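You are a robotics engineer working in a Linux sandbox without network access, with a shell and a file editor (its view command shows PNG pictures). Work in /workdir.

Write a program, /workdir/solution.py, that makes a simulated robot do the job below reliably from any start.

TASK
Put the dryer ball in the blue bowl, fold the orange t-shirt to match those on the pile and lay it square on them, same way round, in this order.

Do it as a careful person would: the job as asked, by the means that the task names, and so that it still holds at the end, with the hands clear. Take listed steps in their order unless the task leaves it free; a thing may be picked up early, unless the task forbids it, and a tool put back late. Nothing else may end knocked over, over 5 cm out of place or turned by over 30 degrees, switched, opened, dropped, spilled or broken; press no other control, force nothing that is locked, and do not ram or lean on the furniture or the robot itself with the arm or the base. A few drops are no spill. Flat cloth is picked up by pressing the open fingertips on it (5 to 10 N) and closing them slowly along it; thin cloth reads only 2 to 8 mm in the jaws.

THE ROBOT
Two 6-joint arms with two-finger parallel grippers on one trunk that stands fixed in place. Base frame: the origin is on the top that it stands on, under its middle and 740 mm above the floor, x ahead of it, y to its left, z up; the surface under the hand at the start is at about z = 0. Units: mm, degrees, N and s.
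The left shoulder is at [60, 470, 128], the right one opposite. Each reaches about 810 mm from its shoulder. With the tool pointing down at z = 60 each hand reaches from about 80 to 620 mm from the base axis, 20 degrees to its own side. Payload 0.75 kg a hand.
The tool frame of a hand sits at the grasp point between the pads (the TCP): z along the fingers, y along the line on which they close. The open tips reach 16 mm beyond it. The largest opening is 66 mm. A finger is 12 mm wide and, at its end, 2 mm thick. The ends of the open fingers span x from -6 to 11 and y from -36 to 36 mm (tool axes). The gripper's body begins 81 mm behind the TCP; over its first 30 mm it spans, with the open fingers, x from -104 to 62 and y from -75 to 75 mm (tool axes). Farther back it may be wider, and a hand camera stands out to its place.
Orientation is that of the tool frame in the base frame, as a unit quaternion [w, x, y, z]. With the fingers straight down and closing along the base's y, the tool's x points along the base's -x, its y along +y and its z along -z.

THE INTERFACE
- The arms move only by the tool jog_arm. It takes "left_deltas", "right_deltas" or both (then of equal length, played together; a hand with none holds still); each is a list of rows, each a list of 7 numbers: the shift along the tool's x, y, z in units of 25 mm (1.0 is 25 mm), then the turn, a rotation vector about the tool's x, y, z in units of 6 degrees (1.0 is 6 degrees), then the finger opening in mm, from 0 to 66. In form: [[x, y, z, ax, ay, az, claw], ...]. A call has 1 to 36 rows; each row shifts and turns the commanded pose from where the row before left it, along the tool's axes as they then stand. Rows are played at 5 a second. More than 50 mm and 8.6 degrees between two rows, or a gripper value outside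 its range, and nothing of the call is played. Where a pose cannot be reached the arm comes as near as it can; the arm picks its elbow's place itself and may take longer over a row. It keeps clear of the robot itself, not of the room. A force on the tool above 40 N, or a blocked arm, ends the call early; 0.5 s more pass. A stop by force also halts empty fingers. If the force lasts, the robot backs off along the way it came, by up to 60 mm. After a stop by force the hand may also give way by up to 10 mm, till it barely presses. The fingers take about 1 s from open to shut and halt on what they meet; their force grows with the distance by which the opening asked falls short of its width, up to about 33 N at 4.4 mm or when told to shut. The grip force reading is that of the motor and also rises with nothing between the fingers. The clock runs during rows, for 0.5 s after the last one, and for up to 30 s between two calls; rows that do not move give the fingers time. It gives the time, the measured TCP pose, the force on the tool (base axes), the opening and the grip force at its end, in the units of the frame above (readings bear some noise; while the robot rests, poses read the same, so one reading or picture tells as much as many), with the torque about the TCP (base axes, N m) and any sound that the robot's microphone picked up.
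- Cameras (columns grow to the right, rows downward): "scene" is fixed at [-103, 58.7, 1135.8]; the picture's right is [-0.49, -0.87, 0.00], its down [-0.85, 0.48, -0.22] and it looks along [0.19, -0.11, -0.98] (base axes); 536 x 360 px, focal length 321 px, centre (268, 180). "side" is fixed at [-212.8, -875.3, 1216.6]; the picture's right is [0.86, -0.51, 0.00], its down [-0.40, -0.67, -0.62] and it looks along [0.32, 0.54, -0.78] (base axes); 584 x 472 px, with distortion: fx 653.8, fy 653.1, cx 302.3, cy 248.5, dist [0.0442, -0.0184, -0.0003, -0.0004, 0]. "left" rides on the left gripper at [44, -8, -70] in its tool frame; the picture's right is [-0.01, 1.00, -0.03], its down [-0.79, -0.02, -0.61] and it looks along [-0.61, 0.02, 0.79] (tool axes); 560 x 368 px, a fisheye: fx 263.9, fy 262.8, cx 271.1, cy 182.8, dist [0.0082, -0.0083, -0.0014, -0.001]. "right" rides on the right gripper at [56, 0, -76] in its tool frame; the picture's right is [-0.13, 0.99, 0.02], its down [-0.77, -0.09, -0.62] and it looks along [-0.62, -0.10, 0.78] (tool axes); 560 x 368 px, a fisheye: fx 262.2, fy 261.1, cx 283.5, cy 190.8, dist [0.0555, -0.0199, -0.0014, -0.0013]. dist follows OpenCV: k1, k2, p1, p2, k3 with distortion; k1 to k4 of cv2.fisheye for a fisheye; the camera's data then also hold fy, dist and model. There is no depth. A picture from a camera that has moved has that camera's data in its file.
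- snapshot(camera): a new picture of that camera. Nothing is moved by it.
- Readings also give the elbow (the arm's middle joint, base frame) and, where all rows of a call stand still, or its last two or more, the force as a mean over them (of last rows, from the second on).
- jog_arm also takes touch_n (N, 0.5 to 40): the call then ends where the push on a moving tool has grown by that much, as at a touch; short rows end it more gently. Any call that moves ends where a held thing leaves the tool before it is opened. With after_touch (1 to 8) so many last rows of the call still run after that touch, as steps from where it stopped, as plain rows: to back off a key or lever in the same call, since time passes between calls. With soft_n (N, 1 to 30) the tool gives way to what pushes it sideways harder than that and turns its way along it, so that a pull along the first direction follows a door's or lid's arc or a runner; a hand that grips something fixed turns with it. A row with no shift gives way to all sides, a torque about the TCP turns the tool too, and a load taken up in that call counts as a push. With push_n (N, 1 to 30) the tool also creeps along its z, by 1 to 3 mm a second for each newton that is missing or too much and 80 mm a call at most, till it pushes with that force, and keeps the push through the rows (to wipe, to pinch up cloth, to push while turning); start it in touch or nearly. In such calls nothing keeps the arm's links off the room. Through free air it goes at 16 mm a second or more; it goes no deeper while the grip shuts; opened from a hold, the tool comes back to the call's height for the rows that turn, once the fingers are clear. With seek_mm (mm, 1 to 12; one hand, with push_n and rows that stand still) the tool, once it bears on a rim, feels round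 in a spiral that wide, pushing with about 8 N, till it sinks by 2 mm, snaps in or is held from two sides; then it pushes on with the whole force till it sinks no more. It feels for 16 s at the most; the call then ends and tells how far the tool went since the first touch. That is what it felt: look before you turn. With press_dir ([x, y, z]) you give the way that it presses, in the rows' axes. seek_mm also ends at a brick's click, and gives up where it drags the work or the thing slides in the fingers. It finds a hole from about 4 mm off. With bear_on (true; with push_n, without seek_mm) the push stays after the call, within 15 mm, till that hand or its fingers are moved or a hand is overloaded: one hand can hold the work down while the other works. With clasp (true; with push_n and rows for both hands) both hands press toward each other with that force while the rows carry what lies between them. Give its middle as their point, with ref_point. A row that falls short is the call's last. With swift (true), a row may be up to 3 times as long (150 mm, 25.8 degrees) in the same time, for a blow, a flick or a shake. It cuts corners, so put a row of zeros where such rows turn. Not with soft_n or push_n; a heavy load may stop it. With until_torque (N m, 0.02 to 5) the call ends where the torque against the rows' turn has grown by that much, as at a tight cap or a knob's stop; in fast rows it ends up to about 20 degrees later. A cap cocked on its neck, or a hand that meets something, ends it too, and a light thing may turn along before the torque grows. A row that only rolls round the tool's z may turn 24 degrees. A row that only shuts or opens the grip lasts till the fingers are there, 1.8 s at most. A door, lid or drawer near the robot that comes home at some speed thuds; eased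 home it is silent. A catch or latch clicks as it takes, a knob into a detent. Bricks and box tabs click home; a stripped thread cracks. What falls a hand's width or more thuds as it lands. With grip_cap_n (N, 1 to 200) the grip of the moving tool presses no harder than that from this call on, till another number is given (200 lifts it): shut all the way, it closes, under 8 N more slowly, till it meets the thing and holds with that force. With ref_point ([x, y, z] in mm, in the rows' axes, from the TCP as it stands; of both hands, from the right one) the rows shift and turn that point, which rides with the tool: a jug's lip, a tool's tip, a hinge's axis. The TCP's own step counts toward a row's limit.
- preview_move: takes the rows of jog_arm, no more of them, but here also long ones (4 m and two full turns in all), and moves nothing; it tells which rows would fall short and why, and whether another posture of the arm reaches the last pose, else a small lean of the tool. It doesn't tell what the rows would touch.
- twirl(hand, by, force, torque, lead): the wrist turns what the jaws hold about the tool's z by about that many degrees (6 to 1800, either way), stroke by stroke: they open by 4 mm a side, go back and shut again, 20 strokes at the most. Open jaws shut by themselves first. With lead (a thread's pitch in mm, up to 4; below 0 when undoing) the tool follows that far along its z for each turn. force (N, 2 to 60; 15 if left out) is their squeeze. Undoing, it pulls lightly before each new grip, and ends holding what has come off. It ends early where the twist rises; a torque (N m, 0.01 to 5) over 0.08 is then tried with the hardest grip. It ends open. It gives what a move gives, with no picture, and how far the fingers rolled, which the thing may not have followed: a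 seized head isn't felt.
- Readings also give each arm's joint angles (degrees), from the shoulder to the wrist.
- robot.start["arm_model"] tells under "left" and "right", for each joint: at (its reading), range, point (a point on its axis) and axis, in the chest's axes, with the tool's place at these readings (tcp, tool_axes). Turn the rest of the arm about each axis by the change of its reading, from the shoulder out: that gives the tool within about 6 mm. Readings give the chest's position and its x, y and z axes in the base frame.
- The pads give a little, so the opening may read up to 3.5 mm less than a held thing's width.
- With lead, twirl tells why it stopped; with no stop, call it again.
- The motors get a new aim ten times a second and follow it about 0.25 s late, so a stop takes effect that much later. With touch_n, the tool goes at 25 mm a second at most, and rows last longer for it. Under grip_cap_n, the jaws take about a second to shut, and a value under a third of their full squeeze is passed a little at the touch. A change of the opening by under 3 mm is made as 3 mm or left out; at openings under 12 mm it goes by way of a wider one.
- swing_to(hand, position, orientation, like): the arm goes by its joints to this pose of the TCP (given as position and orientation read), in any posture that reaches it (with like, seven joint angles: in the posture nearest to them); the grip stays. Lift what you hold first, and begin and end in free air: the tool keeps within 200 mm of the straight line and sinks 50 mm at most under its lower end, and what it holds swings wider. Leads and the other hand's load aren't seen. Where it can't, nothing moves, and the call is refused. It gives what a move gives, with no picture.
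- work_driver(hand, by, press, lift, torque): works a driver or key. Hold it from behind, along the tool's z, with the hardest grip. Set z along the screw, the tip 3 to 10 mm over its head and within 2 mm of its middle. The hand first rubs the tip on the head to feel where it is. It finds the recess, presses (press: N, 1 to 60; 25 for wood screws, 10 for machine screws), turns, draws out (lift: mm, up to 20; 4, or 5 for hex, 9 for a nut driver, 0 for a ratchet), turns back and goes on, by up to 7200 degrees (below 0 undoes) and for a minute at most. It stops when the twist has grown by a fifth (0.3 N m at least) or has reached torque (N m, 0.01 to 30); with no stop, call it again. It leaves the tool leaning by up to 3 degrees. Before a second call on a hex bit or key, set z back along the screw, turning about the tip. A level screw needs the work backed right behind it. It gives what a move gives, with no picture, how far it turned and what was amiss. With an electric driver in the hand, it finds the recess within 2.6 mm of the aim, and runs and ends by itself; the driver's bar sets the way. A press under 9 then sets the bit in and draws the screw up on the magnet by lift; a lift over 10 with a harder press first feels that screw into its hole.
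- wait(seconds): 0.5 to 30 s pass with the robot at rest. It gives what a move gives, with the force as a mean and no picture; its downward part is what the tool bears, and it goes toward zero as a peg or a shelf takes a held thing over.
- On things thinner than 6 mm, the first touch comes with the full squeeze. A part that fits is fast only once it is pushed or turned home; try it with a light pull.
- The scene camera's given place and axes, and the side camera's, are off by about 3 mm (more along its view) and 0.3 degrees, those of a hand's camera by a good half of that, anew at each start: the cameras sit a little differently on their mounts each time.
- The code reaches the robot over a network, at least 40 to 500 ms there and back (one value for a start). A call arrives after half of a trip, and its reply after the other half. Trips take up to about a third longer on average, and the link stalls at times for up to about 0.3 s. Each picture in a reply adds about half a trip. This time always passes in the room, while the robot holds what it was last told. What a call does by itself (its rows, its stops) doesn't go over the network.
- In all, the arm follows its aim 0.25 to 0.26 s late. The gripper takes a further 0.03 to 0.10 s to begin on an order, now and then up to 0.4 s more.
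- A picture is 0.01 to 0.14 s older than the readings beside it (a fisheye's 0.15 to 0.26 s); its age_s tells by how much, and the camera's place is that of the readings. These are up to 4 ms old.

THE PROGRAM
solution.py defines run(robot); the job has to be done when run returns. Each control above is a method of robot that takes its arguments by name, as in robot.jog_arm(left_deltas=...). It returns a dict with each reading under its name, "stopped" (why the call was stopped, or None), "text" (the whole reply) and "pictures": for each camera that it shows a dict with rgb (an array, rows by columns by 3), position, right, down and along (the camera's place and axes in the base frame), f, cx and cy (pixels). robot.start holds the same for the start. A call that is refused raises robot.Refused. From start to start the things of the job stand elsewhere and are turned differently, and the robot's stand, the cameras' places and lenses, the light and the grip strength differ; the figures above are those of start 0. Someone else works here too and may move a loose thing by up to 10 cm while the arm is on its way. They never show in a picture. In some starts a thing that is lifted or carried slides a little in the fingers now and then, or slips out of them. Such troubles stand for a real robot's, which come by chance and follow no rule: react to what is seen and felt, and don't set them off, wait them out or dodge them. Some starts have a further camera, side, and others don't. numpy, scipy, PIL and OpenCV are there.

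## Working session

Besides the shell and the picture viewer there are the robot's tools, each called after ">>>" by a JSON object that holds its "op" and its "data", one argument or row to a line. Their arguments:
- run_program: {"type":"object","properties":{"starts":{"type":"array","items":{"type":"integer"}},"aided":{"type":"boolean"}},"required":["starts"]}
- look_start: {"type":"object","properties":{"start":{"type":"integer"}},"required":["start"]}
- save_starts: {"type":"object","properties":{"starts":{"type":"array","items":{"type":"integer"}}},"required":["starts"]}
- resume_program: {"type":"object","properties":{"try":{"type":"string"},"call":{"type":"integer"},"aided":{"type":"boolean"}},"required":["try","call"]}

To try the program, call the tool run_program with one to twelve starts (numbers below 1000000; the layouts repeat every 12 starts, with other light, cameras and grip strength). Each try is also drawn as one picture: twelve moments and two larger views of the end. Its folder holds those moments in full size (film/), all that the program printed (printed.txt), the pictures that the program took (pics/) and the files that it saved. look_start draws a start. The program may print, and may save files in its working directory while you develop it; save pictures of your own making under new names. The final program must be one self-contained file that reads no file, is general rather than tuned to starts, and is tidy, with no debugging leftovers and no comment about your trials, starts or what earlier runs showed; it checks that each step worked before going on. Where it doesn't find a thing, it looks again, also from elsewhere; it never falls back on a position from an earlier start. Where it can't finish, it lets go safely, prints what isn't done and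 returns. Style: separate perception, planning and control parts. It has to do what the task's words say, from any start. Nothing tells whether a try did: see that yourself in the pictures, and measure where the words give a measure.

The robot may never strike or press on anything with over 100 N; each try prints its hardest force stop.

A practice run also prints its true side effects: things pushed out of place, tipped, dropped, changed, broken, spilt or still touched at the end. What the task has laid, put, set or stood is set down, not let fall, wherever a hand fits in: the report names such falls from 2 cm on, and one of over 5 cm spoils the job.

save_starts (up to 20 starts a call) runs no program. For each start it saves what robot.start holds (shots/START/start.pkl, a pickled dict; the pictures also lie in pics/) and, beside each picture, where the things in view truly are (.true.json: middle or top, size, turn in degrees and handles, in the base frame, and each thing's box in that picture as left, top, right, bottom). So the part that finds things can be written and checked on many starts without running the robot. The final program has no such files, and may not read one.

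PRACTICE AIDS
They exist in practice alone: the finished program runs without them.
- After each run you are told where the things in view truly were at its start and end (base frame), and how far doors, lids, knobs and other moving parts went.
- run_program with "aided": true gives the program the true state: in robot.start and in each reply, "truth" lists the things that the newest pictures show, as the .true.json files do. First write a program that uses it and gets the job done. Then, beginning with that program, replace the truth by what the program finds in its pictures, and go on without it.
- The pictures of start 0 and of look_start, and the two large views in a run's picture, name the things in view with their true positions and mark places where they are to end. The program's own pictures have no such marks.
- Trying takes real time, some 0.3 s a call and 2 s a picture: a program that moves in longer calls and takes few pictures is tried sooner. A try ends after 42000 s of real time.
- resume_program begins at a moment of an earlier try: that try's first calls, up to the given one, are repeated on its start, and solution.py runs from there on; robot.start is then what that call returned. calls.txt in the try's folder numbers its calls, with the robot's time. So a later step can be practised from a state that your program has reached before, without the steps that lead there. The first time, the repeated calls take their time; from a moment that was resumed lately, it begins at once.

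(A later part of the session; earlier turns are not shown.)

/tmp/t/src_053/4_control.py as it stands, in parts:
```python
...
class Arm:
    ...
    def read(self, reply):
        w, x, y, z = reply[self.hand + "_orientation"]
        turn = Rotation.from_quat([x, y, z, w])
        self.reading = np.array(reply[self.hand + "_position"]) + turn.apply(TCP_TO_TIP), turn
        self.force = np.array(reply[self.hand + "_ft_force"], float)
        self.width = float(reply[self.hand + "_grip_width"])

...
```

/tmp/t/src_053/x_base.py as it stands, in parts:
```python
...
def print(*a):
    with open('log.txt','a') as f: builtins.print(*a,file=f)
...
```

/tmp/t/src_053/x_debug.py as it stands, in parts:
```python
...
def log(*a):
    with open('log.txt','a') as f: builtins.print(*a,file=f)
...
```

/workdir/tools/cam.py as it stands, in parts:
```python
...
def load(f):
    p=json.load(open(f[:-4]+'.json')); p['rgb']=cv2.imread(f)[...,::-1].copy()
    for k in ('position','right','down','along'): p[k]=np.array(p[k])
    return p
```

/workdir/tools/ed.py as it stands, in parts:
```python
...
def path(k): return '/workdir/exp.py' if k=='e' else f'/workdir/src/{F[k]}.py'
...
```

```bash
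cd /workdir; cat src/2_perception.py
```

```text
# ======================================================================================
# Perception
# ======================================================================================

CELL = 2.0
GRID_ORIGIN = np.array([-240.0, -620.0])
GRID = GRID_ORIGIN + CELL * np.moveaxis(np.indices((430, 620)), 0, -1)
CLOTH_LEVEL, PARCEL_LEVEL, BOWL_RIM, PILE_TOP = 4.0, 14.0, 40.0, 60.0
STACK_LEVEL = PILE_TOP + PARCEL_LEVEL
# How far the pile's rounded edges reach beyond the flat top that is measured.
PILE_RIM = 8.0

Outline = namedtuple("Outline", "points normals")
Body = namedtuple("Body", "frame width match")


def sampled(image, pixels):
    pixels = pixels.astype(np.float32)
    return cv2.remap(image, pixels[..., 0], pixels[..., 1], cv2.INTER_LINEAR)


def level_points(xs, ys, z):
    x, y = np.meshgrid(xs, ys, indexing="ij")
    return np.dstack([x, y, np.full(x.shape, z)]).astype(float)


def balanced(picture):
    """The image relative to the table's colour: that of the pale, grey spots between the arms."""
    pixels = picture.project(level_points(range(-150, 440, 10), range(-520, 520, 10), 0))
    colours = sampled(picture.rgb, pixels)[picture.shows(pixels)]
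    colours = colours[np.ptp(colours, axis=1) < 0.3 * colours.max(axis=1)]
    if len(colours) < 10:
        return picture.rgb / 190
    light = colours.sum(axis=1)
    return picture.rgb / np.median(colours[light > 0.7 * np.percentile(light, 97)], axis=0)


def from_above(picture, z):
    """The picture redrawn on the grid for things at height z, and the cells that it shows."""
    pixels = picture.project(np.dstack([GRID, np.full(GRID.shape[:2], z)]))
    return sampled(balanced(picture), pixels), picture.shows(pixels)


def pale(colours, least):
    return (colours.min(axis=-1) > least) & (np.ptp(colours, axis=-1) < 0.22 * colours.max(axis=-1))


def deep_blue(colours):
    red, green, blue = np.moveaxis(colours, -1, 0)
    return (blue > 1.35 * red + 0.05) & (blue > 1.2 * green) & (blue > 0.35)


def teal(colours):
    red, green, blue = np.moveaxis(colours, -1, 0)
    return (green > 1.3 * red + 0.05) & (blue > 1.2 * red) & (blue < 1.3 * green)


def orange(colours):
    """Where the colours are at least half way from the table's to the shirt's."""
    red, green, blue = np.moveaxis(colours, -1, 0)
    warmth = (red - blue) / (red + 0.05)
    core = (warmth > 0.33) & (red > 1.1 * green) & (red > 0.6)
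    level = np.median(warmth[core]) if core.sum() > 50 else 0.6
    return (warmth > 0.5 * level) & (red > green) & (red > 0.25)


def largest(mask):
    labels, count = ndimage.label(mask)
    return labels == 1 + np.argmax(np.bincount(labels.ravel())[1:]) if count else mask


def border(mask, smoothing=1.5):
    """The outer border of a mask's largest part as (row, column), with its outward normals."""
    contours, _ = cv2.findContours(mask.astype(np.uint8), cv2.RETR_EXTERNAL, cv2.CHAIN_APPROX_NONE)
    cells = max(contours, key=cv2.contourArea)[:, 0, ::-1].astype(float)
    tangents = ndimage.gaussian_filter1d(cells, 2.5 * smoothing, axis=0, order=1, mode="wrap")
    normals = tangents[:, ::-1] * [1, -1]
    normals /= np.maximum(np.linalg.norm(normals, axis=1, keepdims=True), 1e-9)
    cells = ndimage.gaussian_filter1d(cells, smoothing, axis=0, mode="wrap")
    return Outline(cells + 0.5 * normals, normals)


def outline_of(mask):
    cells, normals = border(mask)
    return Outline(GRID_ORIGIN + CELL * cells, normals)


def area(mask):
    return mask.sum() * CELL**2


def whole_patch(mask, seen, least_area):
    """The largest patch of a mask with its holes filled, unless it is small or partly unseen."""
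    patch = ndimage.binary_fill_holes(largest(ndimage.binary_opening(mask & seen, iterations=2)))
    cut_off = (ndimage.binary_dilation(patch, iterations=2) & ~seen).any()
    return None if cut_off or area(patch) < least_area else patch


def box_around(mask, toward):
    """The rectangle that a mask's straight edges follow, its length roughly toward a bearing."""
    points, normals = outline_of(mask)
    facing = np.degrees(np.arctan2(normals[:, 1], normals[:, 0]))
    angle = cv2.minAreaRect(points.astype(np.float32))[2]
    for _ in range(3):
        misses = wrapped(facing - angle, 90)
        angle += np.average(misses, weights=np.exp(-(misses / 14) ** 2))
    frame = Frame((0, 0), toward + wrapped(angle - toward, 90))
    low, high = np.percentile(frame.to_local(points), [2, 98], axis=0)
    return Box(Frame(frame.to_world((low + high) / 2), frame.angle), *(high - low))


def ball_rims(picture, image, centres, radius, step):
    """The image's values, every step degrees, round the outlines of balls at these centres."""
    sight = centres - picture.position
    first = np.cross(sight, [0.0, 1.0, 0.0])
    first, second = (v / np.linalg.norm(v, axis=1, keepdims=True)
                     for v in (first, np.cross(sight, first)))
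    cos, sin = heading(np.arange(0, 360, step))[..., None]
    spokes = cos * first[:, None] + sin * second[:, None]
    return sampled(image, picture.project(centres[:, None] + radius * spokes))


def contrast(first, second):
    """The squared difference between colours, in which tint counts for more than brightness."""
    step = first - second
    return np.sum(step**2, axis=-1) + 12 * (step[..., 0] - step[..., 2]) ** 2


def roundness(picture, colours, centres, radius, band, step):
    """The share of each ball's outline that shows as an edge between pale colours."""
    inner, rim, outer, beyond = (ball_rims(picture, colours, centres, radius + offset, step)
                                 for offset in (-band, 0, band, 13))
    across = contrast(inner, outer)
    along = contrast(np.roll(rim, 1, axis=1), np.roll(rim, -1, axis=1))
    along *= (2.5 * band / (radius * np.radians(step))) ** 2
    edges = (across - along) / (across + along + 0.025**2)
    return np.mean(edges * (pale(inner, 0.45) & pale(outer, 0.35) & pale(beyond, 0.4)), axis=1)


def fit_ball(picture, colours, rough):
    band = max(2.0, 1.3 * np.linalg.norm(rough - picture.position) / picture.focal[0])
    near, fits = np.arange(-8, 8.1, 1.0), []
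    for radius in np.arange(23.0, 31.0):
        centres = level_points(rough[0] + near, rough[1] + near, radius).reshape(-1, 3)
        scores = roundness(picture, colours, centres, radius, band, 7.5)
        fits.append((scores.max(), Round(centres[np.argmax(scores), :2], radius)))
    return max(fits, key=lambda fit: fit[0])


def find_ball(picture, expected=None):
    """The ball on the open table. Where it is expected, a fainter outline will do."""
    colours = cv2.GaussianBlur(balanced(picture), (0, 0), 1.0)
    centres = level_points(range(-160, 480, 5), range(-560, 560, 5), 26).reshape(-1, 3)
    centres = centres[(np.abs(centres[:, 1]) < 380) | (centres[:, 0] > 160)]
    centres = centres[np.linalg.norm(centres[:, :2], axis=1) > TRUNK_RADIUS + 20]
    plain = pale(colours, 0.7).astype(np.float32)
    centres = centres[ball_rims(picture, plain, centres, 10, 45).mean(axis=1) > 0.8]
    if not len(centres):
        return None
    centres, fits = centres[np.argsort(-roundness(picture, colours, centres, 26, 3.5, 15))], []
    while len(centres) and len(fits) < 7:
        fits.append(fit_ball(picture, colours, centres[0]))
        centres = centres[np.linalg.norm(centres - centres[0], axis=1) > 11]
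    score, ball = max(fits, key=lambda fit: fit[0])
    likely = expected is not None and np.linalg.norm(ball.centre - expected) < 35
    return ball if score > (0.22 if likely else 0.42) else None


def glimpse(picture, colour, z):
    """The middle of the largest patch of a colour, even if the picture shows only part of it."""
    colours, seen = from_above(picture, z)
    patch = largest(ndimage.binary_opening(colour(colours) & seen, iterations=2))
    return GRID[patch].mean(axis=0) if area(patch) > 1500 else None


def find_bowl(picture):
    colours, seen = from_above(picture, BOWL_RIM)
    patch = whole_patch(deep_blue(colours), seen, 4000)
    if patch is None:
        return None
    centre, radius = cv2.minEnclosingCircle(outline_of(patch).points.astype(np.float32))
    hull = cv2.contourArea(cv2.convexHull(GRID[patch].astype(np.float32)))
    return Round(np.array(centre), radius) if hull > 0.75 * np.pi * radius**2 else None


def ball_in_bowl(picture):
    """Whether the bowl holds the ball; None if the picture does not show the bowl."""
    bowl = find_bowl(picture)
    if bowl is None:
        return None
    inside = pale(from_above(picture, BOWL_RIM)[0], 0.7) & (bowl.distance(GRID) < -6)
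    return area(ndimage.binary_opening(inside, iterations=3)) > 800


def find_pile(picture):
    """The pile's top shirt, with its frame pointing from the collar to the fold."""
    colours, seen = from_above(picture, PILE_TOP)
    stack = whole_patch(teal(colours), seen, 30000)
    if stack is None:
        return None
    light = colours[..., 1]
    top = whole_patch(stack & (light > 0.75 * np.median(light[stack])), seen, 28000)
    if top is None or area(top & pale(colours, 0.7)) < 500:
        return None
    toward_print = GRID[top & pale(colours, 0.7)].mean(axis=0) - GRID[top].mean(axis=0)
    pile = box_around(top, bearing(toward_print))
    return pile if area(top) > 0.87 * pile.length * pile.width else None


def find_front_edge(picture):
    """A frame on the table's front edge, pointing outward."""
    colours = balanced(picture)
    distances, angles = np.arange(380, 600, 2), np.arange(-10, 10.1, 0.5)
    votes = np.zeros((len(angles), len(distances)))
    for row, angle in zip(votes, angles):
        points = level_points(distances, range(-500, 500, 8), 0)
        points[..., :2] = Frame((0, 0), angle).to_world(points[..., :2])
        pixels = picture.project(points)
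        strip, seen = sampled(colours, pixels), picture.shows(pixels)
        step = np.abs(strip[6:] - strip[:-6]).max(axis=2)
        valid = seen[6:] & seen[:-6] & pale(strip[:-6], 0.7)
        row[3:-3] = (np.tanh(step / 0.1) * valid).sum(axis=1) / (valid.sum(axis=1) + 30)
    votes = ndimage.gaussian_filter(votes, 1.0)
    angle, distance = np.unravel_index(np.argmax(votes), votes.shape)
    edge = Frame(distances[distance] * heading(angles[angle]), angles[angle])
    return edge if votes.max() > 0.35 else None


class Shirt:
    """The orange shirt from above. Later pictures fill in what the earlier ones do not show."""

    def __init__(self, pictures, z=CLOTH_LEVEL):
        cloth, white, known = np.zeros((3, *GRID.shape[:2]), bool)
        near = (np.abs(GRID[..., 1]) < 590) & (GRID[..., 0] > -150)
        for picture in pictures:
            colours, seen = from_above(picture, z)
            fresh = seen & (colours.max(axis=2) > 0.45) & ~ndimage.binary_erosion(known, iterations=2)
            cloth |= fresh & orange(colours * near[..., None])
            white |= fresh & pale(colours, 0.85)
            known |= fresh
        cloth = largest(ndimage.binary_opening(cloth))
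        self.mask = ndimage.binary_fill_holes(cloth)
        self.area = area(self.mask)
        self.white = white
        self.outline = outline_of(self.mask) if self.mask.any() else None
        unknown = ndimage.binary_opening(~known & ~self.mask, iterations=8)
        self.cut_off = GRID[self.mask & ndimage.binary_dilation(unknown, iterations=3)]

    @property
    def middle(self):
        return GRID[self.mask].mean(axis=0)

    def distance(self, points):
        cells = np.moveaxis((points[..., :2] - GRID_ORIGIN) / CELL, -1, 0)
        gaps = CELL * ndimage.distance_transform_edt(~self.mask)
        return ndimage.map_coordinates(gaps, cells, order=0, mode="nearest")

    def extent(self, point, direction):
        """How far the cloth goes from a point on it toward a bearing."""
        line = point[:2] + np.outer(np.arange(600), heading(direction))
        covered = ndimage.map_coordinates(self.mask, ((line - GRID_ORIGIN) / CELL).T, order=0)
        return float(np.argmin(covered))

    def half_width(self, frame, along, side):
        return self.extent(frame.point(along, 0), frame.angle + 90 * side)

    def centre_line(self, frame, *stations):
        """A frame through the cloth's middle at two stations along another frame."""
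        first, last = (frame.point(at, (self.half_width(frame, at, 1) - self.half_width(frame, at, -1)) / 2)
                       for at in stations)
        return Frame(first, bearing(last - first))

    def far_end(self, frame):
        """Where the middle of the cloth's far end lies in a frame that runs along the cloth."""
        along, across = frame.to_local(GRID[self.mask]).T
        end = along[np.abs(across) < 100].max(initial=0)
        sides = across[along > end - 65]
        return end, np.clip((sides.min(initial=0) + sides.max(initial=0)) / 2, -10, 10)


def has_moved(picture, colour, z, mask):
    """Whether a thing's colour shows well outside the cells that it covered."""
    colours, seen = from_above(picture, z)
    distance = CELL * ndimage.distance_transform_edt(~mask)
    patch = largest(ndimage.binary_opening(colour(colours * (distance < 110)[..., None]) & seen))
    return area(patch & (distance > 12)) > 1000


def shirt_edge_rays(picture):
    """Rays of a hand camera to where the shirt borders on the bare table."""
    colours = cv2.GaussianBlur(balanced(picture), (0, 0), 1.0)
    cloth = ndimage.binary_opening(orange(colours), iterations=2)
    table = pale(colours, 0.55) & ~cloth
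    edge = cloth & ~ndimage.binary_erosion(cloth, border_value=1)
    edge &= ndimage.binary_dilation(ndimage.binary_erosion(table, iterations=2), iterations=5)
    pixels = np.argwhere(edge)[::3, ::-1]
    return picture.rays(pixels) if len(pixels) else np.zeros((0, 3))


def fit_body(outline, widths=(265, 345), length=200):
    """The hem and the two sides next to it: a frame at the hem's middle, toward the neck."""
    steps = np.linalg.norm(outline.points - np.roll(outline.points, 1, axis=0), axis=1)
    best = None
    for angle in np.arange(0.0, 360.0, 1.0):
        frame = Frame((0, 0), angle)
        along, across = frame.to_local(outline.points).T
        facing = frame.turned_in(outline.normals)
        hem = (facing[:, 0] < -0.85) & (along < along.min() + 40)
        if hem.sum() < 20:
            continue
        start = np.median(along[hem])
        beside = along < start + length
        sides = [beside & (sign * facing[:, 1] > 0.85) for sign in (1, -1)]
        if min(side.sum() for side in sides) < 15:
            continue
        left, right = (np.median(across[side]) for side in sides)
        if not widths[0] < left - right < widths[1]:
            continue
        stray = beside & ((across > left + 20) | (across < right - 20))
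        misses = np.select([hem, *sides], [along - start, across - left, across - right], 1e3)
        matched = steps @ np.where(stray, -1.0, 1 / (1 + (misses / 10) ** 2))
        match = matched / (left - right + 2 * length)
        if best is None or match > best.match:
            best = Body(Frame(frame.point(start, (left + right) / 2), angle), left - right, match)
    return best


def find_sleeves(outline):
    """Frames at the two cuffs of a heap, pointing out of the sleeves.

    A dropped shirt fans out between two straight flanks, and each of them ends in a sleeve.
    """
    def flank_length(angle):
        out = outline.points @ heading(angle)
        return np.sum((out > out.max() - 12) & (outline.normals @ heading(angle) > 0.9))

    lengths = {angle: flank_length(angle) for angle in range(0, 360, 4)}
    flanks = max(((angle, (angle + spread) % 360) for angle in lengths for spread in range(96, 144, 4)),
                 key=lambda pair: lengths[pair[0]] * lengths[pair[1]])
    cuffs = []
    for angle, sign in zip(flanks, (1, -1)):
        frame = Frame((0, 0), angle - 90 * sign)
        along, out = (frame.to_local(outline.points) * [1, sign]).T
        end = along[out > out.max() - 32].max()
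        cuffs.append(Frame(frame.point(end, sign * (out.max() - 23)), frame.angle))
    return cuffs


def find_corner(shirt, hem, direction):
    """A frame on the hem's corner that lies farthest in a direction, pointing out of the cloth."""
    points = shirt.outline.points[hem.to_local(shirt.outline.points)[:, 0] < 110]
    corner = points[np.argmax(points @ direction)]
    cloth = GRID[shirt.mask & (np.linalg.norm(GRID - corner, axis=-1) < 45)]
    return Frame(corner, bearing(corner - cloth.mean(axis=0)))


def lies_spread(shirt, body):
    """Whether the shirt lies flat and face down, at full length, with its hem toward the robot."""
    flat = body.match > 0.78 and shirt.area > 1.2 * body.width**2
    return flat and abs(body.frame.angle) < 15 and area(shirt.white & shirt.mask) < 800


def flares(shirt, body, side):
    """Whether the hem's corner lies outside the fold on one side, so that the shirt is wider there."""
    frame = body.frame
    corner = find_corner(shirt, frame, side * frame.across - 0.35 * frame.along)
    at_hem = side * frame.to_local(corner.origin)[1] + shirt.half_width(frame, 50, -side)
    return at_hem > shirt.half_width(frame, 200, side) + shirt.half_width(frame, 200, -side) + 12


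def shows_front(shirt, parcel):
    """Whether the folded shirt's print is on top, and toward the end that its frame points to."""
    printed = shirt.white & (parcel.distance(GRID) < -25)
    return area(printed) > 800 and parcel.frame.to_local(GRID[printed].mean(axis=0))[0] > 0


class Calibration:
    """Running estimate of how an arm's true place differs from its readings."""

    def __init__(self, hand):
        self.hand = hand
        self.offsets = np.zeros(9)
        spread = np.r_[np.radians([0.6, 0.5, 0.7, 2.0, 2.0, 2.0]), 7.0, 7.0, 7.0]
        self.information = np.diag(spread**-2.0)

    def error(self, tip, turn):
        """The turn about the origin and the shift that lead from a reading to the true pose."""
        return (Posture(self.hand, tip, turn).twists() @ self.offsets).reshape(2, 3)

    def corrected(self, tip, turn, sign=1):
        """The true pose for a pose as read; with sign -1, the reading for a true pose."""
        spin, shift = sign * self.error(tip, turn)
        return tip + shift + np.cross(spin, tip), Rotation.from_rotvec(spin) * turn

    def observe_height(self, tip, turn, z, spread=1.5):
        """Take in that the fingertips, read at this pose, are truly at height z."""
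        slope = np.r_[np.cross(tip, UP), UP] @ Posture(self.hand, tip, turn).twists()
        self.information += np.outer(slope, slope) / spread**2
        miss = z - tip[2] - slope @ self.offsets
        self.offsets += np.linalg.solve(self.information, slope * miss / spread**2)

    def observe_outline(self, tip, turn, eye, rays, outline, z=CLOTH_LEVEL, spread=2.5):
        """Take in that rays of the hand camera, as read, truly end on a known outline."""
        twists = Posture(self.hand, tip, turn).twists()
        tree = cKDTree(outline.points)
        rays = rays[rays[:, 2] < -0.45]
        if len(rays) < 10:
            return
        offsets = self.offsets
        for tolerance in (25, 18, 12, 8, 6, 5, 5):
            spin, shift = np.split(twists @ offsets, 2)
            origin, turned = eye + shift + np.cross(spin, eye), Rotation.from_rotvec(spin).apply(rays)
            ranges = (z - origin[2]) / turned[:, 2]
            points = origin + turned * ranges[:, None]
            gaps, nearest = tree.query(points[:, :2])
            normals = outline.normals[nearest]
            misses = np.sum((points[:, :2] - outline.points[nearest]) * normals, axis=1)
            slant = -np.sum(normals * turned[:, :2], axis=1) / turned[:, 2]
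            pull = np.column_stack([normals, slant])
            slopes = np.hstack([np.cross(points, pull), pull]) @ twists
            # Points within a few cm of each other share their error, so they count as one.
            crowd = cKDTree(points).query_ball_point(points, 25.0, return_length=True)
            weights = 1 / (crowd * spread**2 * (1 + 4 * slant**2) * (1 + (gaps / tolerance) ** 2) ** 2)
            gained = slopes.T @ (weights[:, None] * slopes)
            offsets = offsets - np.linalg.solve(
                self.information + gained,
                slopes.T @ (weights * misses) + self.information @ (offsets - self.offsets))
        if np.median(gaps) < 5:
            self.offsets, self.information = offsets, self.information + gained
```

```bash
cd /workdir; ls runs/054_start368/pics | tail -40 | tr '\n' ' '; ls runs/054_start368/st | head; ls tools
```

```text
217_right.json 217_right.png 223_scene.json 223_scene.png 226_side.json 226_side.png 235_scene.json 235_scene.png 237_left.json 237_left.png 240_left.json 240_left.png 242_scene.json 242_scene.png 244_left.json 244_left.png 247_left.json 247_left.png 262_scene.json 262_scene.png 264_right.json 264_right.png 267_right.json 267_right.png 269_scene.json 269_scene.png 271_right.json 271_right.png 274_right.json 274_right.png 276_side.json 276_side.png 278_left.json 278_left.png 281_scene.json 281_scene.png 283_right.json 283_right.png 286_right.json 286_right.png 1.pkl
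10.pkl
100.pkl
101.pkl
102.pkl
103.pkl
104.pkl
105.pkl
106.pkl
107.pkl
__pycache__
cam.py
crop.py
ed.py
end.py
ev
fake.py
fin.py
fitarm.py
fx.py
gr
hf.py
hg.py
lg
lint.py
m.py
mm.py
pg.py
po.py
pr
rr.py
sd.py
seq.py
st.py
st2.py
sum
tr.py
```

```bash
cd /workdir; rm -f v/a.png; python - <<'E'
import cv2,numpy as np
d='runs/054_start368/pics/'
ims=[cv2.imread(d+n+'.png') for n in ('242_scene','262_scene','264_right','267_right')]
ims=[cv2.resize(i,(804,540)) for i in ims]
cv2.imwrite('v/a.png',np.vstack([np.hstack(ims[:2]),np.hstack(ims[2:])]))
E
```

```text
(no output)
```

View /workdir/v/a.png

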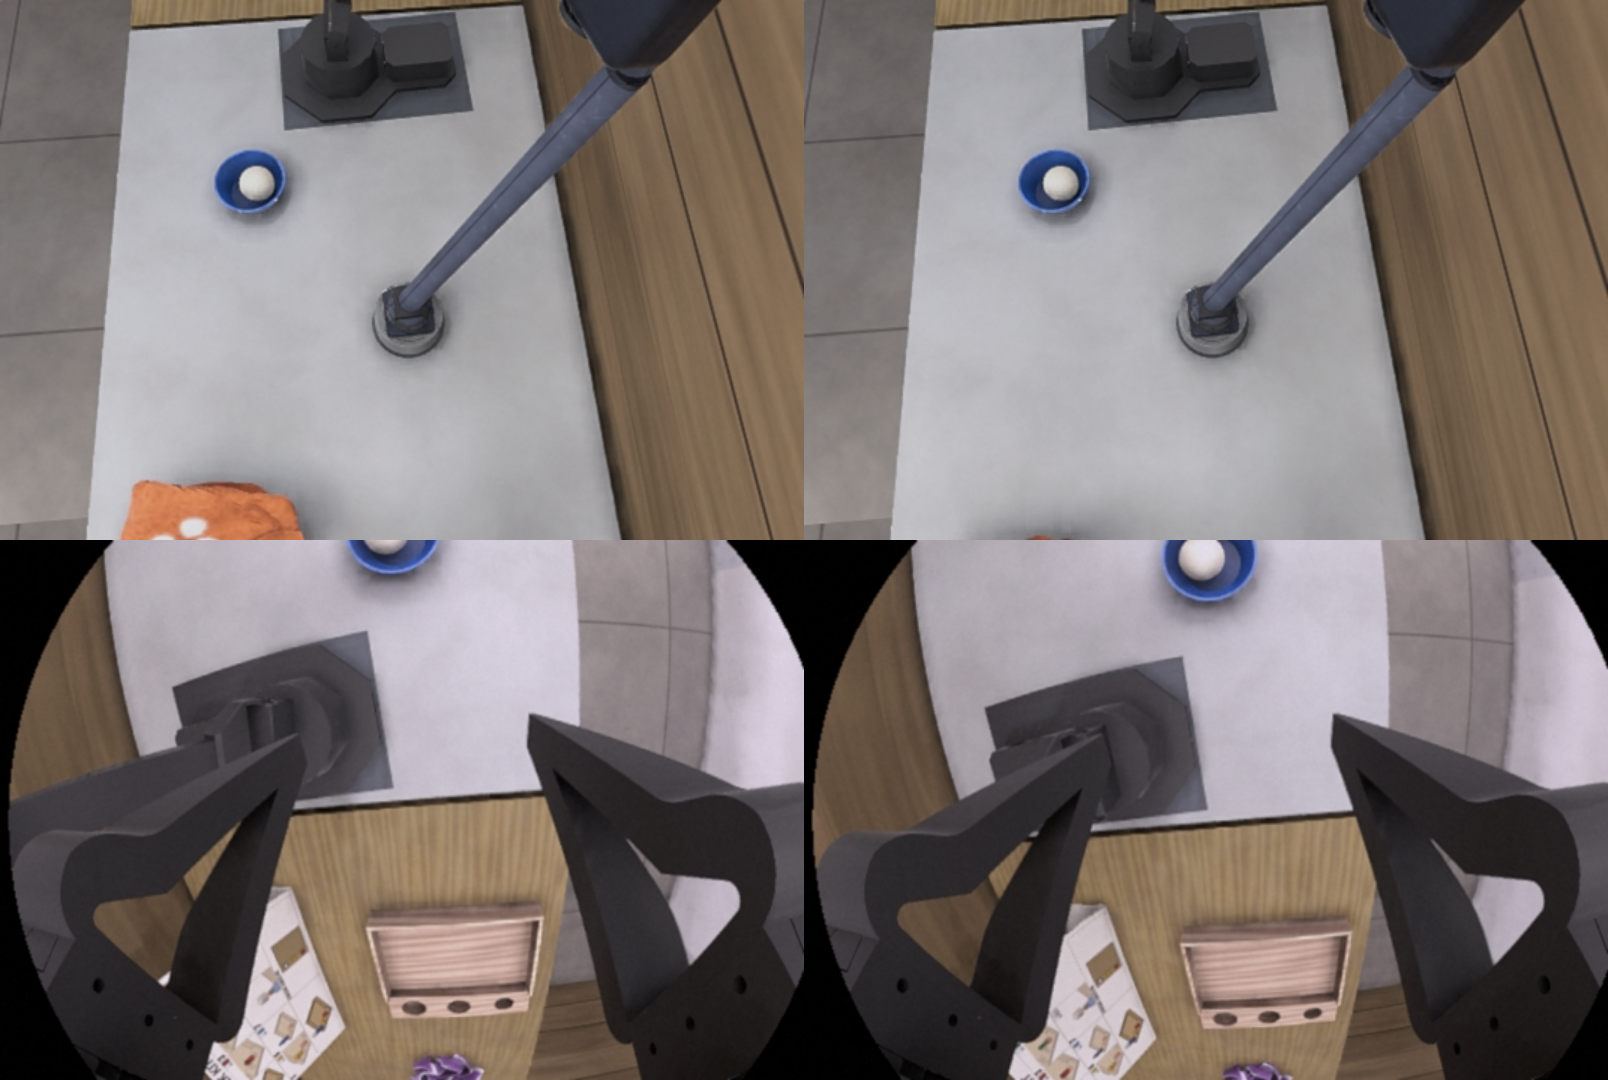

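```bash
cd /workdir; grep -n -B6 -A6 "SETBACK" runs/054_start362/log.txt | cut -c1-200 | head -40; grep "PROF\|STACKED\|shift" runs/054_start369/log.txt runs/054_start364/log.txt| cut -c1-120; cat tools/st.py; ls runs/054_start369/pics | grep png | tr '\n' ' '
```

```text
176-   beyond 24
177-[204 317s/1132] lift_parcel/take l[352 70 61] e[-2 -1 7] F[ 1 -2 4] w52.1 L10 | r[354 -73 61] e[-1 -1 6] F[1 1 3] w50.2 L10
178-[208 320s/1142] pinch/press l[356 69 6] e[ 0 -2 7] F[ 1 -2 5] w52.4 L10 | r[355 -71 6] e[-1 -1 7] F[1 1 5] w50.2 L10
179-[209 320s/1156] pinch/press l[356 69 5] e[ 0 -3 11] F[-1 1 13] w52.7 L10 | r[355 -71 6] e[-1 -1 12] F[-2 -2 13] w50.8 L10
180-[210 322s/1180] take/pinch l[358 65 3] e[ 2 24 14] F[-2 1 0] w22.7 L13 | r[356 -68 4] e[ 1 -27 15] F[0 2 1] w21.9 L12
181-   !! ['stopped in row 4 (right hand): the force on the tool passed its limit at 41 N (the readings are from after the stop); the commanded pose is now the measured one']
182:SETBACK a move was cut short (stopped in row 4 (right hand): the force on the tool passed its limit at 41 N (the readings are from after the stop); the commanded pose is now the measured one) ['ta
183-MISS
184-[211 323s/1199] _lg/let_go l[358 66 3] e[ 1 -1 7] F[ 0 -1 2] w23.2 L12 | r[356 -68 4] e[1 1 7] F[1 1 1] w22.7 L11
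185-[212 324s/1219] _lg/let_go l[355 74 60] e[-2 2 -4] F[-1 -1 -5] w22.7 L11 | r[354 -77 62] e[-2 -3 -2] F[ 0 0 -5] w25.1 L10
186-[213 328s/1222] look_at_shirt/park l[339 497 198] e[-1 -3 0] F[ 0 0 -5] w22.7 L1 | r[ 337 -501 199] e[-3 -1 1] F[ 2 0 -5] w25.1 L0
187-[215 332s/1225] lift_parcel/take l[357 65 68] e[ 1 -2 13] F[ 1 -1 3] w51.3 L12 | r[355 -75 70] e[ 1 -2 15] F[1 1 4] w48.1 L12
188-[219 334s/1233] pinch/press l[358 66 14] e[ 4 -4 15] F[ 2 -1 4] w51.3 L12 | r[357 -72 15] e[ 4 -1 16] F[1 1 4] w48.1 L12
runs/054_start369/log.txt:PROF strip 68+83 86+85 96+97
runs/054_start369/log.txt:PROF strip 68+83 86+85 96+97
runs/054_start369/log.txt:PROF parcel L241 W193
runs/054_start369/log.txt:PROF parcel L241 W193
runs/054_start369/log.txt:shift -0.01775180003832304
runs/054_start369/log.txt:STACKED L226 W213 a3 [4 9]
runs/054_start369/log.txt:STACKED L224 W214 a4 [2 8]
runs/054_start369/log.txt:STACKED L226 W217 a6 [2 7]
runs/054_start369/log.txt:STACKED L226 W216 a6 [2 6]
runs/054_start369/log.txt:STACKED L226 W216 a6 [2 6]
runs/054_start369/log.txt:shift -0.03986652321530433
runs/054_start369/log.txt:STACKED L226 W216 a6 [2 6]
runs/054_start369/log.txt:PROF final L226 W216 a6 [2 6]
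runs/054_start364/log.txt:PROF strip 41+86 95+86 101+88
runs/054_start364/log.txt:PROF strip 41+86 95+86 99+88
runs/054_start364/log.txt:PROF parcel L243 W193
runs/054_start364/log.txt:PROF parcel L243 W193
runs/054_start364/log.txt:shift 0.08653738285138884
runs/054_start364/log.txt:PROF parcel L243 W194
runs/054_start364/log.txt:shift -45.53899410187469
runs/054_start364/log.txt:STACKED L230 W205 a5 [-5 10]
runs/054_start364/log.txt:STACKED L231 W211 a4 [-3  2]
runs/054_start364/log.txt:STACKED L231 W211 a4 [-3  2]
runs/054_start364/log.txt:shift -45.496816286317966
runs/054_start364/log.txt:STACKED L233 W211 a9 [ 0 47]
runs/054_start364/log.txt:shift -0.3669456147606058
runs/054_start364/log.txt:STACKED L233 W211 a4 [-3  2]
runs/054_start364/log.txt:PROF final L233 W211 a4 [-3  2]
"""st.py run[:starts] [slice] [mm/px] [cols] [y0,y1]: top views; one scene picture after each side picture (i.e. after each handling)"""
from mm import *
def scenes(d):
    fs=[f for f in sorted(glob.glob(d+'/pics/*.png')) if not os.path.basename(f).startswith('000')]
    out=[];want=False
    for f in fs:
        if f.endswith('side.png'): want=True
        elif f.endswith('scene.png') and want: out.append(f); want=False
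    return out
if __name__=='__main__':
    sl=sys.argv[2] if len(sys.argv)>2 else ':'; k=float(sys.argv[3]) if len(sys.argv)>3 else 2.8
    y0,y1=eval(sys.argv[5]) if len(sys.argv)>5 else (-310,480)
    rows=[]
    for d in dirs(sys.argv[1]):
        fs=eval(f'scenes(d)[{sl}]'); r=[top(load(f),0,-40,520,y0,y1,k,False) for f in fs]
        for t,f in zip(r,fs): cv2.putText(t,d.split('start')[-1]+':'+os.path.basename(f)[:3],(2,12),0,0.45,(0,0,255),1)
        if r: rows.append(r)
    n=max(map(len,rows)); c=int(sys.argv[4]) if len(sys.argv)>4 else n
    cv2.imwrite('/workdir/v/a.png',grid(sum([r+[r[0]*0]*(n-len(r)) for r in rows],[]),c))
000_left.png 000_right.png 000_scene.png 000_side.png 003_scene.png 004_scene.png 005_scene.png 006_scene.png 007_scene.png 031_scene.png 032_scene.png 033_scene.png 034_scene.png 035_scene.png 037_right.png 039_scene.png 042_left.png 052_scene.png 054_right.png 060_scene.png 068_scene.png 069_scene.png 070_scene.png 071_scene.png 072_scene.png 073_scene.png 075_scene.png 076_left.png 077_right.png 083_side.png 088_scene.png 089_scene.png 091_scene.png 092_left.png 093_right.png 099_side.png 103_scene.png 112_scene.png 113_scene.png 114_scene.png 116_scene.png 117_left.png 121_side.png 126_scene.png 127_scene.png 129_scene.png 130_left.png 135_side.png 140_scene.png 141_scene.png 142_scene.png 144_scene.png 145_right.png 149_side.png 154_scene.png 155_scene.png 157_scene.png 158_right.png 163_side.png 168_scene.png 169_scene.png 170_scene.png 171_scene.png 173_scene.png 174_left.png 175_right.png 180_scene.png 181_left.png 182_right.png 184_side.png 188_scene.png 189_scene.png 190_scene.png 191_scene.png 192_scene.png 194_scene.png 195_left.png 196_right.png 201_scene.png 204_side.png 214_scene.png 216_left.png 225_scene.png 232_scene.png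 240_scene.png 241_scene.png 242_side.png 244_left.png 246_scene.png 
```

```bash
cd /workdir/tools; rm -f ../v/a.png; python st.py 054:369,364,367,371 1:8 2.1 7 "(-200,400)"
```

```text
(no output)
```

View /workdir/v/a.png

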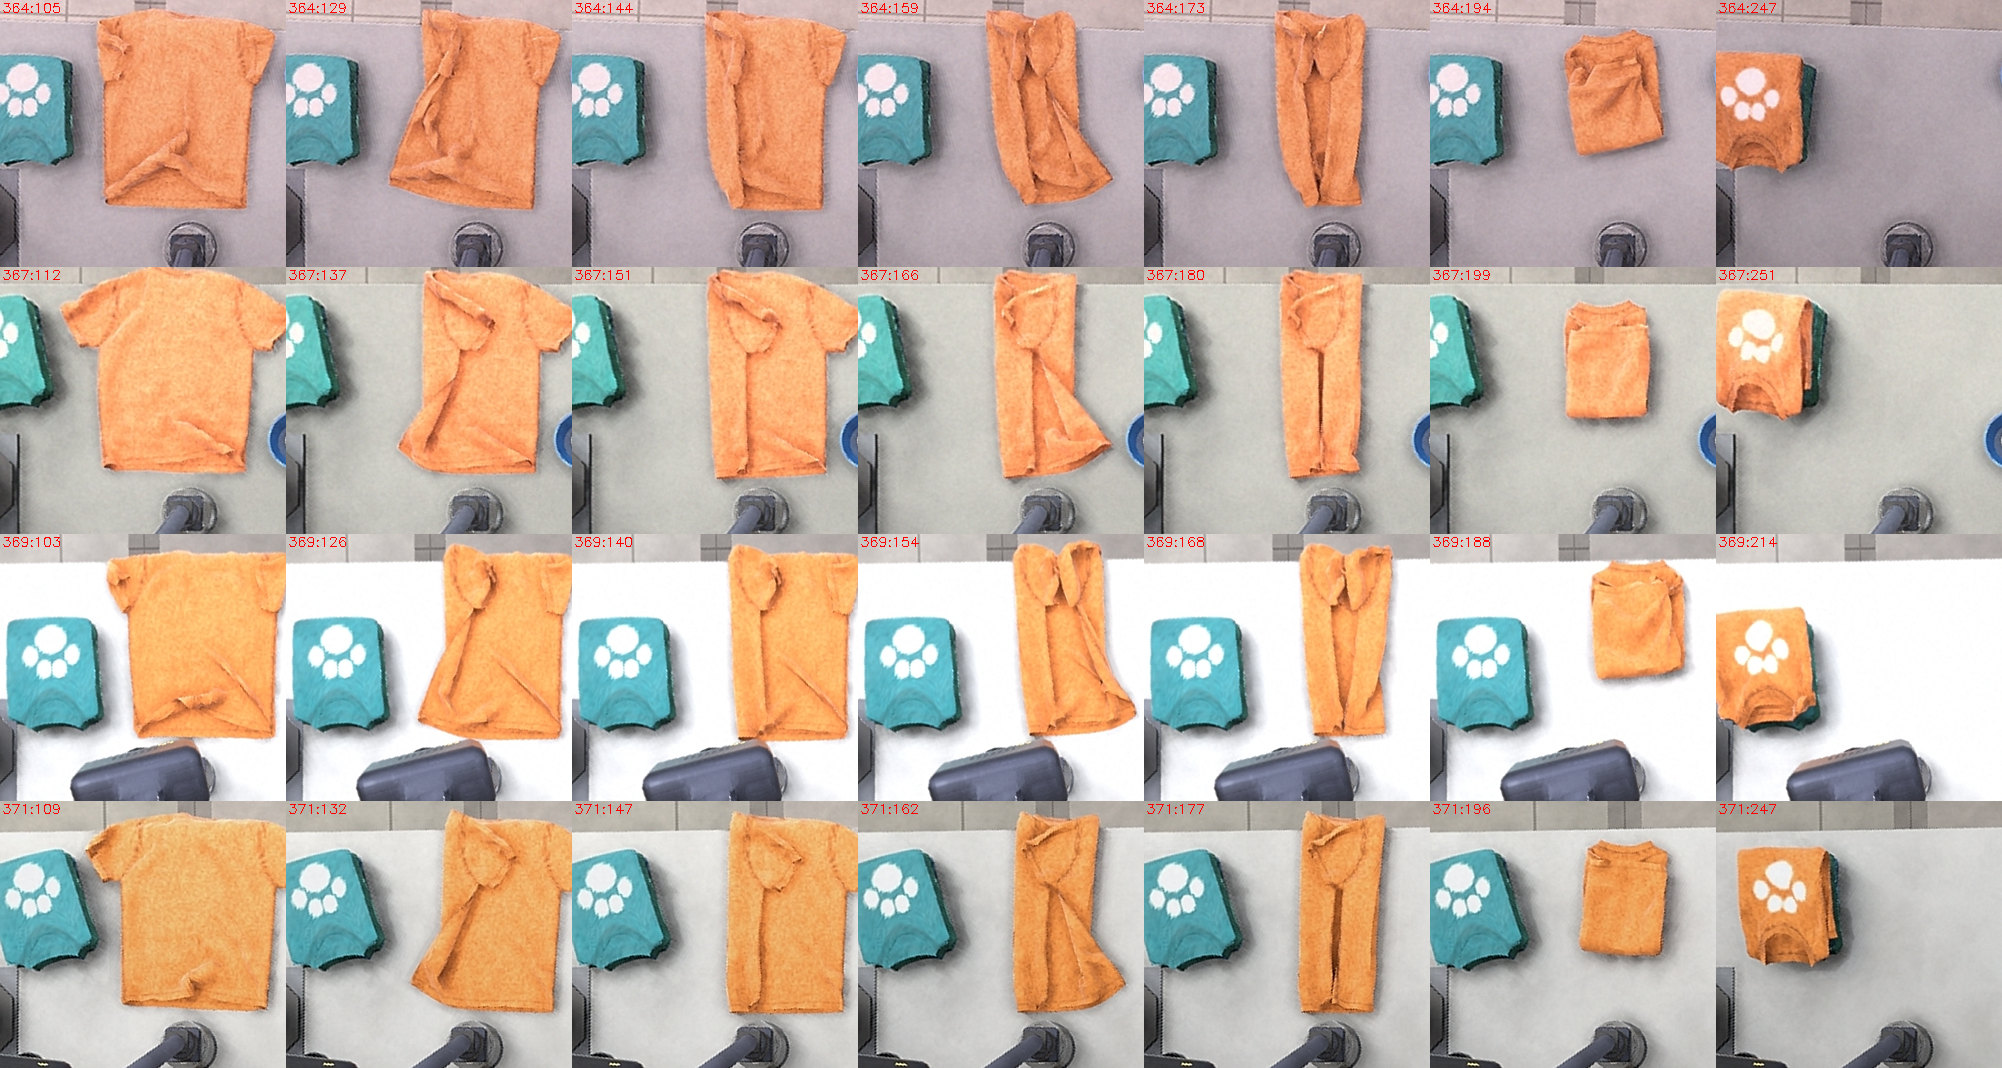

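```bash
cd /workdir/tools; rm -f ../v/a.png; cat mm.py | head -50; python - <<'E'
from mm import *
d='/workdir/runs/054_start369/pics/'
ims=[top(load(d+n+'.png'),z,x0,x0+300,y0,y0+300,0.66,False) for n,z,x0,y0 in (('188_scene',14,190,-180),('216_left',74,55,125),('244_left',74,55,125))]
for n in ('201_scene','204_side'):
    i=cv2.imread(d+n+'.png'); h=ims[0].shape[0]; ims.append(cv2.resize(i,(int(i.shape[1]*h/i.shape[0]),h)))
a=np.hstack(ims[:3]); b=np.hstack(ims[3:]); w=max(a.shape[1],b.shape[1])
pad=lambda x:np.pad(x,((0,0),(0,w-x.shape[1]),(0,0)))
cv2.imwrite('/workdir/v/a.png',np.vstack([pad(a),pad(b)]))
E
```

```text
"""mm.py run[:s1,s2] [cams] [slice a:b of pictures] [W]: pictures of every start of a run"""
from m import *
def dirs(spec):
    a,_,ss=spec.partition(':')
    n=max(int(os.path.basename(d).split('_')[0]) for d in glob.glob('/workdir/runs/*')) if a=='last' else int(a)
    ds=sorted(glob.glob(f'/workdir/runs/{n:03d}_*'),key=lambda d:int(d.split('start')[-1].split('_')[0]))
    return [d for d in ds if not ss or d.split('start')[-1] in ss.split(',')]
if __name__=='__main__':
    cams=(sys.argv[2] if len(sys.argv)>2 else 'scene,side,left,right').split(',')
    sl=sys.argv[3] if len(sys.argv)>3 else ':'
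    W=int(sys.argv[4]) if len(sys.argv)>4 else 420
    rows=[]
    for d in dirs(sys.argv[1]):
        fs=[f for f in sorted(glob.glob(d+'/pics/*.png')) if os.path.basename(f)[:-4].split('_')[1] in cams and not os.path.basename(f).startswith('000')]
        fs=eval(f'fs[{sl}]') if ':' in sl else [fs[int(i)] for i in sl.split(',') if -len(fs)<=int(i)<len(fs)]
        r=[tile(f,W,W*5//6) for f in fs]
        for t in r: cv2.putText(t,'s'+d.split('start')[-1],(4,34),0,0.55,(0,0,255),2)
        rows.append(r)
    n=max(map(len,rows)); c=max(1,1700//W)
    if n<=c: c=c//n*n
    ims=[]
    for r in rows: ims+=r+[np.zeros((W*5//6,W,3),np.uint8)]*((n-len(r)) if n<=c else (-len(r))%c)
    cv2.imwrite('/workdir/v/a.png',grid(ims,c))
```

View /workdir/v/a.png

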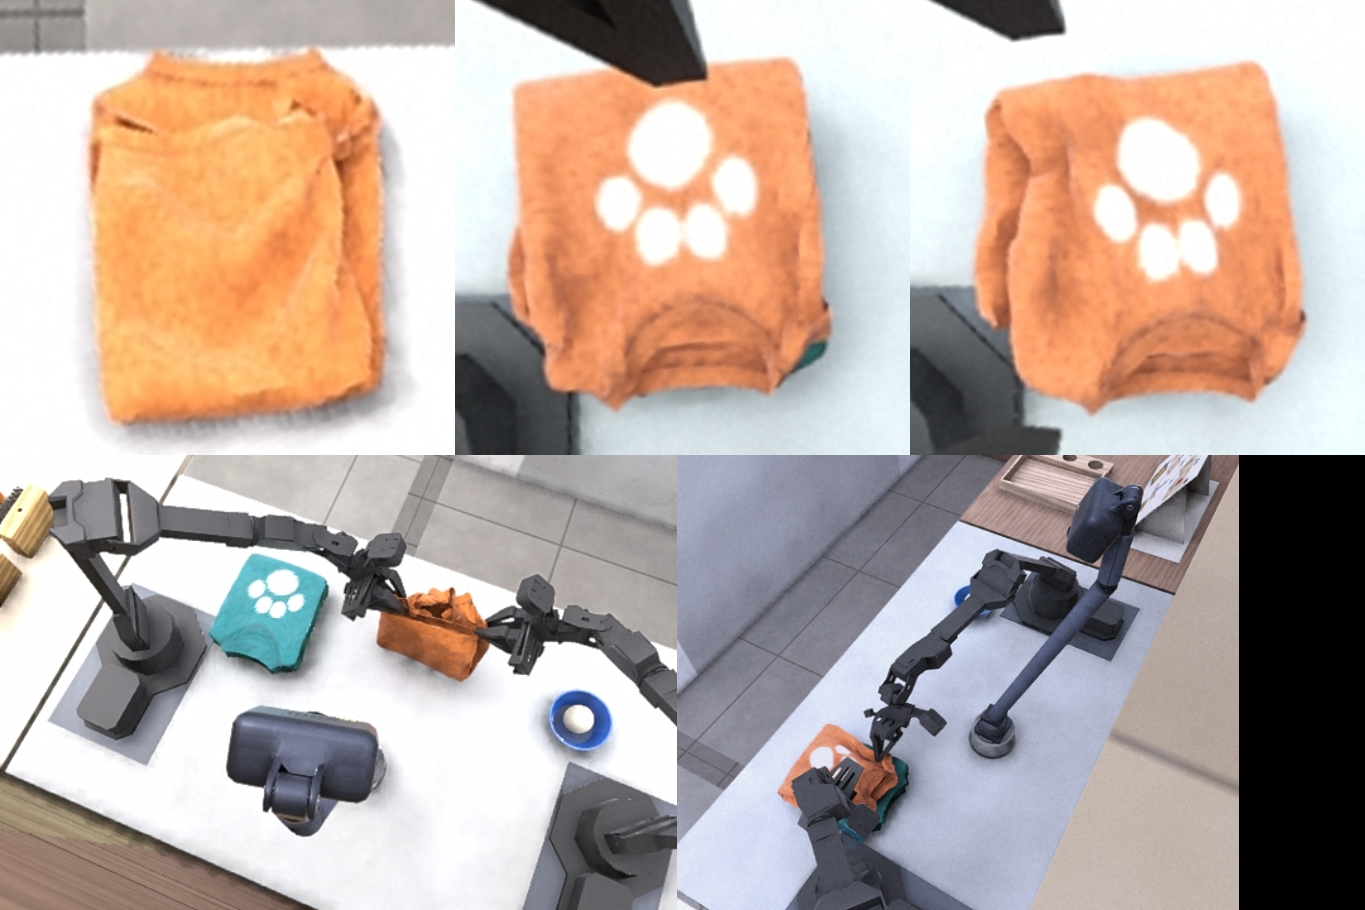

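```bash
cd /workdir; grep -n "def mismatch" -A8 src/1_geometry.py; python - <<'E'
import glob,re,os
for d in sorted(glob.glob('runs/0[3-5][0-9]_*')):
    f=d+'/log.txt'
    if not os.path.exists(f): continue
    L=open(f).read().split('\n')
    if not any('square_up/' in l for l in L): continue
    seq=[];last=None;want=False
    for l in L:
        if l.startswith('STACKED'):
            last=l[8:]
            if want: seq.append(last); want=False
        if 'square_up/stroke' in l and not want:
            if not seq: seq.append(last)
            want=True
    print(d[5:],' -> '.join(map(str,seq)))
E
```

```text
121:    def mismatch(self, other):
122-        """How far the corners lie from another box's at most, along that box or across it."""
123-        return np.abs(other.frame.turned_in(self.corners() - other.corners())).max()
124-
125-
126-ARM_FEET = [Box(Frame((5, 470 * side), 0), 320, 220) for side in SIDE.values()]
127-
128-
129-class Posture:
047_start320 None
049_start331 L230 W185 a6 [-5  1] -> L231 W183 a4 [-1  2]
049_start332 L226 W200 a-4 [-14  -2] -> L227 W200 a-5 [-10  -1] -> L228 W199 a-4 [-9 -1] -> L228 W199 a-4 [-8 -2]
049_start334 L221 W181 a8 [-5  8] -> L222 W179 a4 [-3  2]
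050_start337 L225 W188 a-3 [ 0 14] -> L229 W186 a-0 [-4  0]
050_start340 L226 W187 a6 [-3  9] -> L230 W187 a3 [-1 -1]
050_start341 L232 W182 a4 [-2 10] -> L234 W181 a2 [0 0]
050_start343 L242 W196 a4 [-10  -1] -> L239 W195 a1 [-6  0]
050_start344 L237 W222 a-4 [ -7 -13] -> L236 W226 a-2 [-6 -8]
053_start351 L230 W180 a-4 [-6  7] -> L230 W182 a-4 [-5  4]
053_start352 L228 W191 a4 [-15   0] -> L230 W191 a-2 [-3  2]
053_start355 L229 W189 a6 [-6  8] -> L237 W187 a5 [-3  1]
053_start359 L234 W183 a-3 [-10  10] -> L236 W181 a-4 [-3  0]
054_start362 L223 W191 a-3 [  3 -10] -> L225 W191 a-1 [ 0 -3]
054_start364 L230 W205 a5 [-5 10] -> L231 W211 a4 [-3  2]
054_start367 L239 W193 a2 [-14   5] -> L241 W196 a-1 [-8  3]
054_start369 L226 W213 a3 [4 9] -> L224 W214 a4 [2 8] -> L226 W217 a6 [2 7] -> L226 W216 a6 [2 6]
```

```bash
cd /workdir; python - <<'E'
import glob,re,os
rows=[]
for d in sorted(glob.glob('runs/0[45][0-9]_*')):
    if int(d[5:8])<47: continue
    f=d+'/log.txt'
    if not os.path.exists(f): continue
    t=open(f).read()
    s=re.findall(r'PROF strip (.*)',t); p=re.findall(r'PROF parcel L(\d+) W(\d+)',t); k=re.findall(r'STACKED L(\d+) W(\d+)',t)
    if not(s and p and k): continue
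    w=[eval(x) for x in s[-1].split()]
    rows.append((int(k[0][1]),d[5:].replace('_start',':'),w,p[0],k[0]))
rows.sort()
for r in rows: print(r[1],int(r[1].split(':')[1])%12,*r[2],'|',*r[3],'|',*r[4])
E
```

```text
050:345 9 157 169 171 | 234 174 | 229 176
053:356 8 147 159 171 | 240 171 | 230 176
053:354 6 135 163 178 | 236 178 | 230 179
053:351 3 161 169 173 | 234 182 | 230 180
049:334 10 155 165 167 | 225 172 | 221 181
054:366 6 156 167 172 | 233 175 | 228 181
049:324 0 161 171 175 | 238 178 | 236 182
050:341 5 146 164 172 | 241 176 | 232 182
053:359 11 147 162 167 | 239 173 | 234 183
049:333 9 165 179 179 | 239 181 | 237 184
053:357 9 161 171 180 | 235 177 | 235 184
049:325 1 164 170 180 | 233 180 | 217 185
049:331 7 165 171 181 | 234 178 | 230 185
054:363 3 141 169 179 | 231 181 | 230 185
049:330 6 145 167 182 | 235 184 | 233 186
053:350 2 149 168 177 | 229 176 | 225 186
050:340 4 155 169 175 | 235 177 | 226 187
053:353 5 158 171 179 | 236 181 | 231 187
054:360 0 161 173 172 | 234 179 | 226 187
050:337 1 157 172 181 | 235 179 | 225 188
050:336 0 153 167 178 | 234 178 | 227 189
053:349 1 157 177 189 | 236 190 | 227 189
053:355 7 155 169 173 | 235 178 | 229 189
054:370 10 157 169 178 | 233 177 | 230 189
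049:329 5 153 164 173 | 234 177 | 222 190
053:348 0 161 175 183 | 235 182 | 230 190
054:371 11 157 168 171 | 238 175 | 237 190
049:327 3 160 179 185 | 232 189 | 221 191
053:352 4 145 166 174 | 240 177 | 228 191
054:361 1 151 170 175 | 233 172 | 224 191
054:362 2 147 177 187 | 235 188 | 223 191
054:365 5 157 179 188 | 238 188 | 227 191
050:339 3 159 181 187 | 235 188 | 226 193
050:346 10 145 179 183 | 242 185 | 231 193
054:367 7 149 167 171 | 243 178 | 239 193
049:328 4 141 175 179 | 245 187 | 242 195
050:338 2 164 174 177 | 235 186 | 234 195
050:343 7 167 175 179 | 241 184 | 242 196
049:335 11 145 171 173 | 243 174 | 235 199
053:358 10 151 167 174 | 238 181 | 221 199
054:368 8 169 183 187 | 235 196 | 220 199
049:332 8 153 173 181 | 240 182 | 226 200
050:347 11 159 167 185 | 241 185 | 230 200
050:342 6 163 175 183 | 234 190 | 223 201
049:326 2 151 183 189 | 241 192 | 230 202
054:364 4 127 181 187 | 243 193 | 230 205
054:369 9 151 171 193 | 241 193 | 226 213
050:344 8 151 185 179 | 243 196 | 237 222
```

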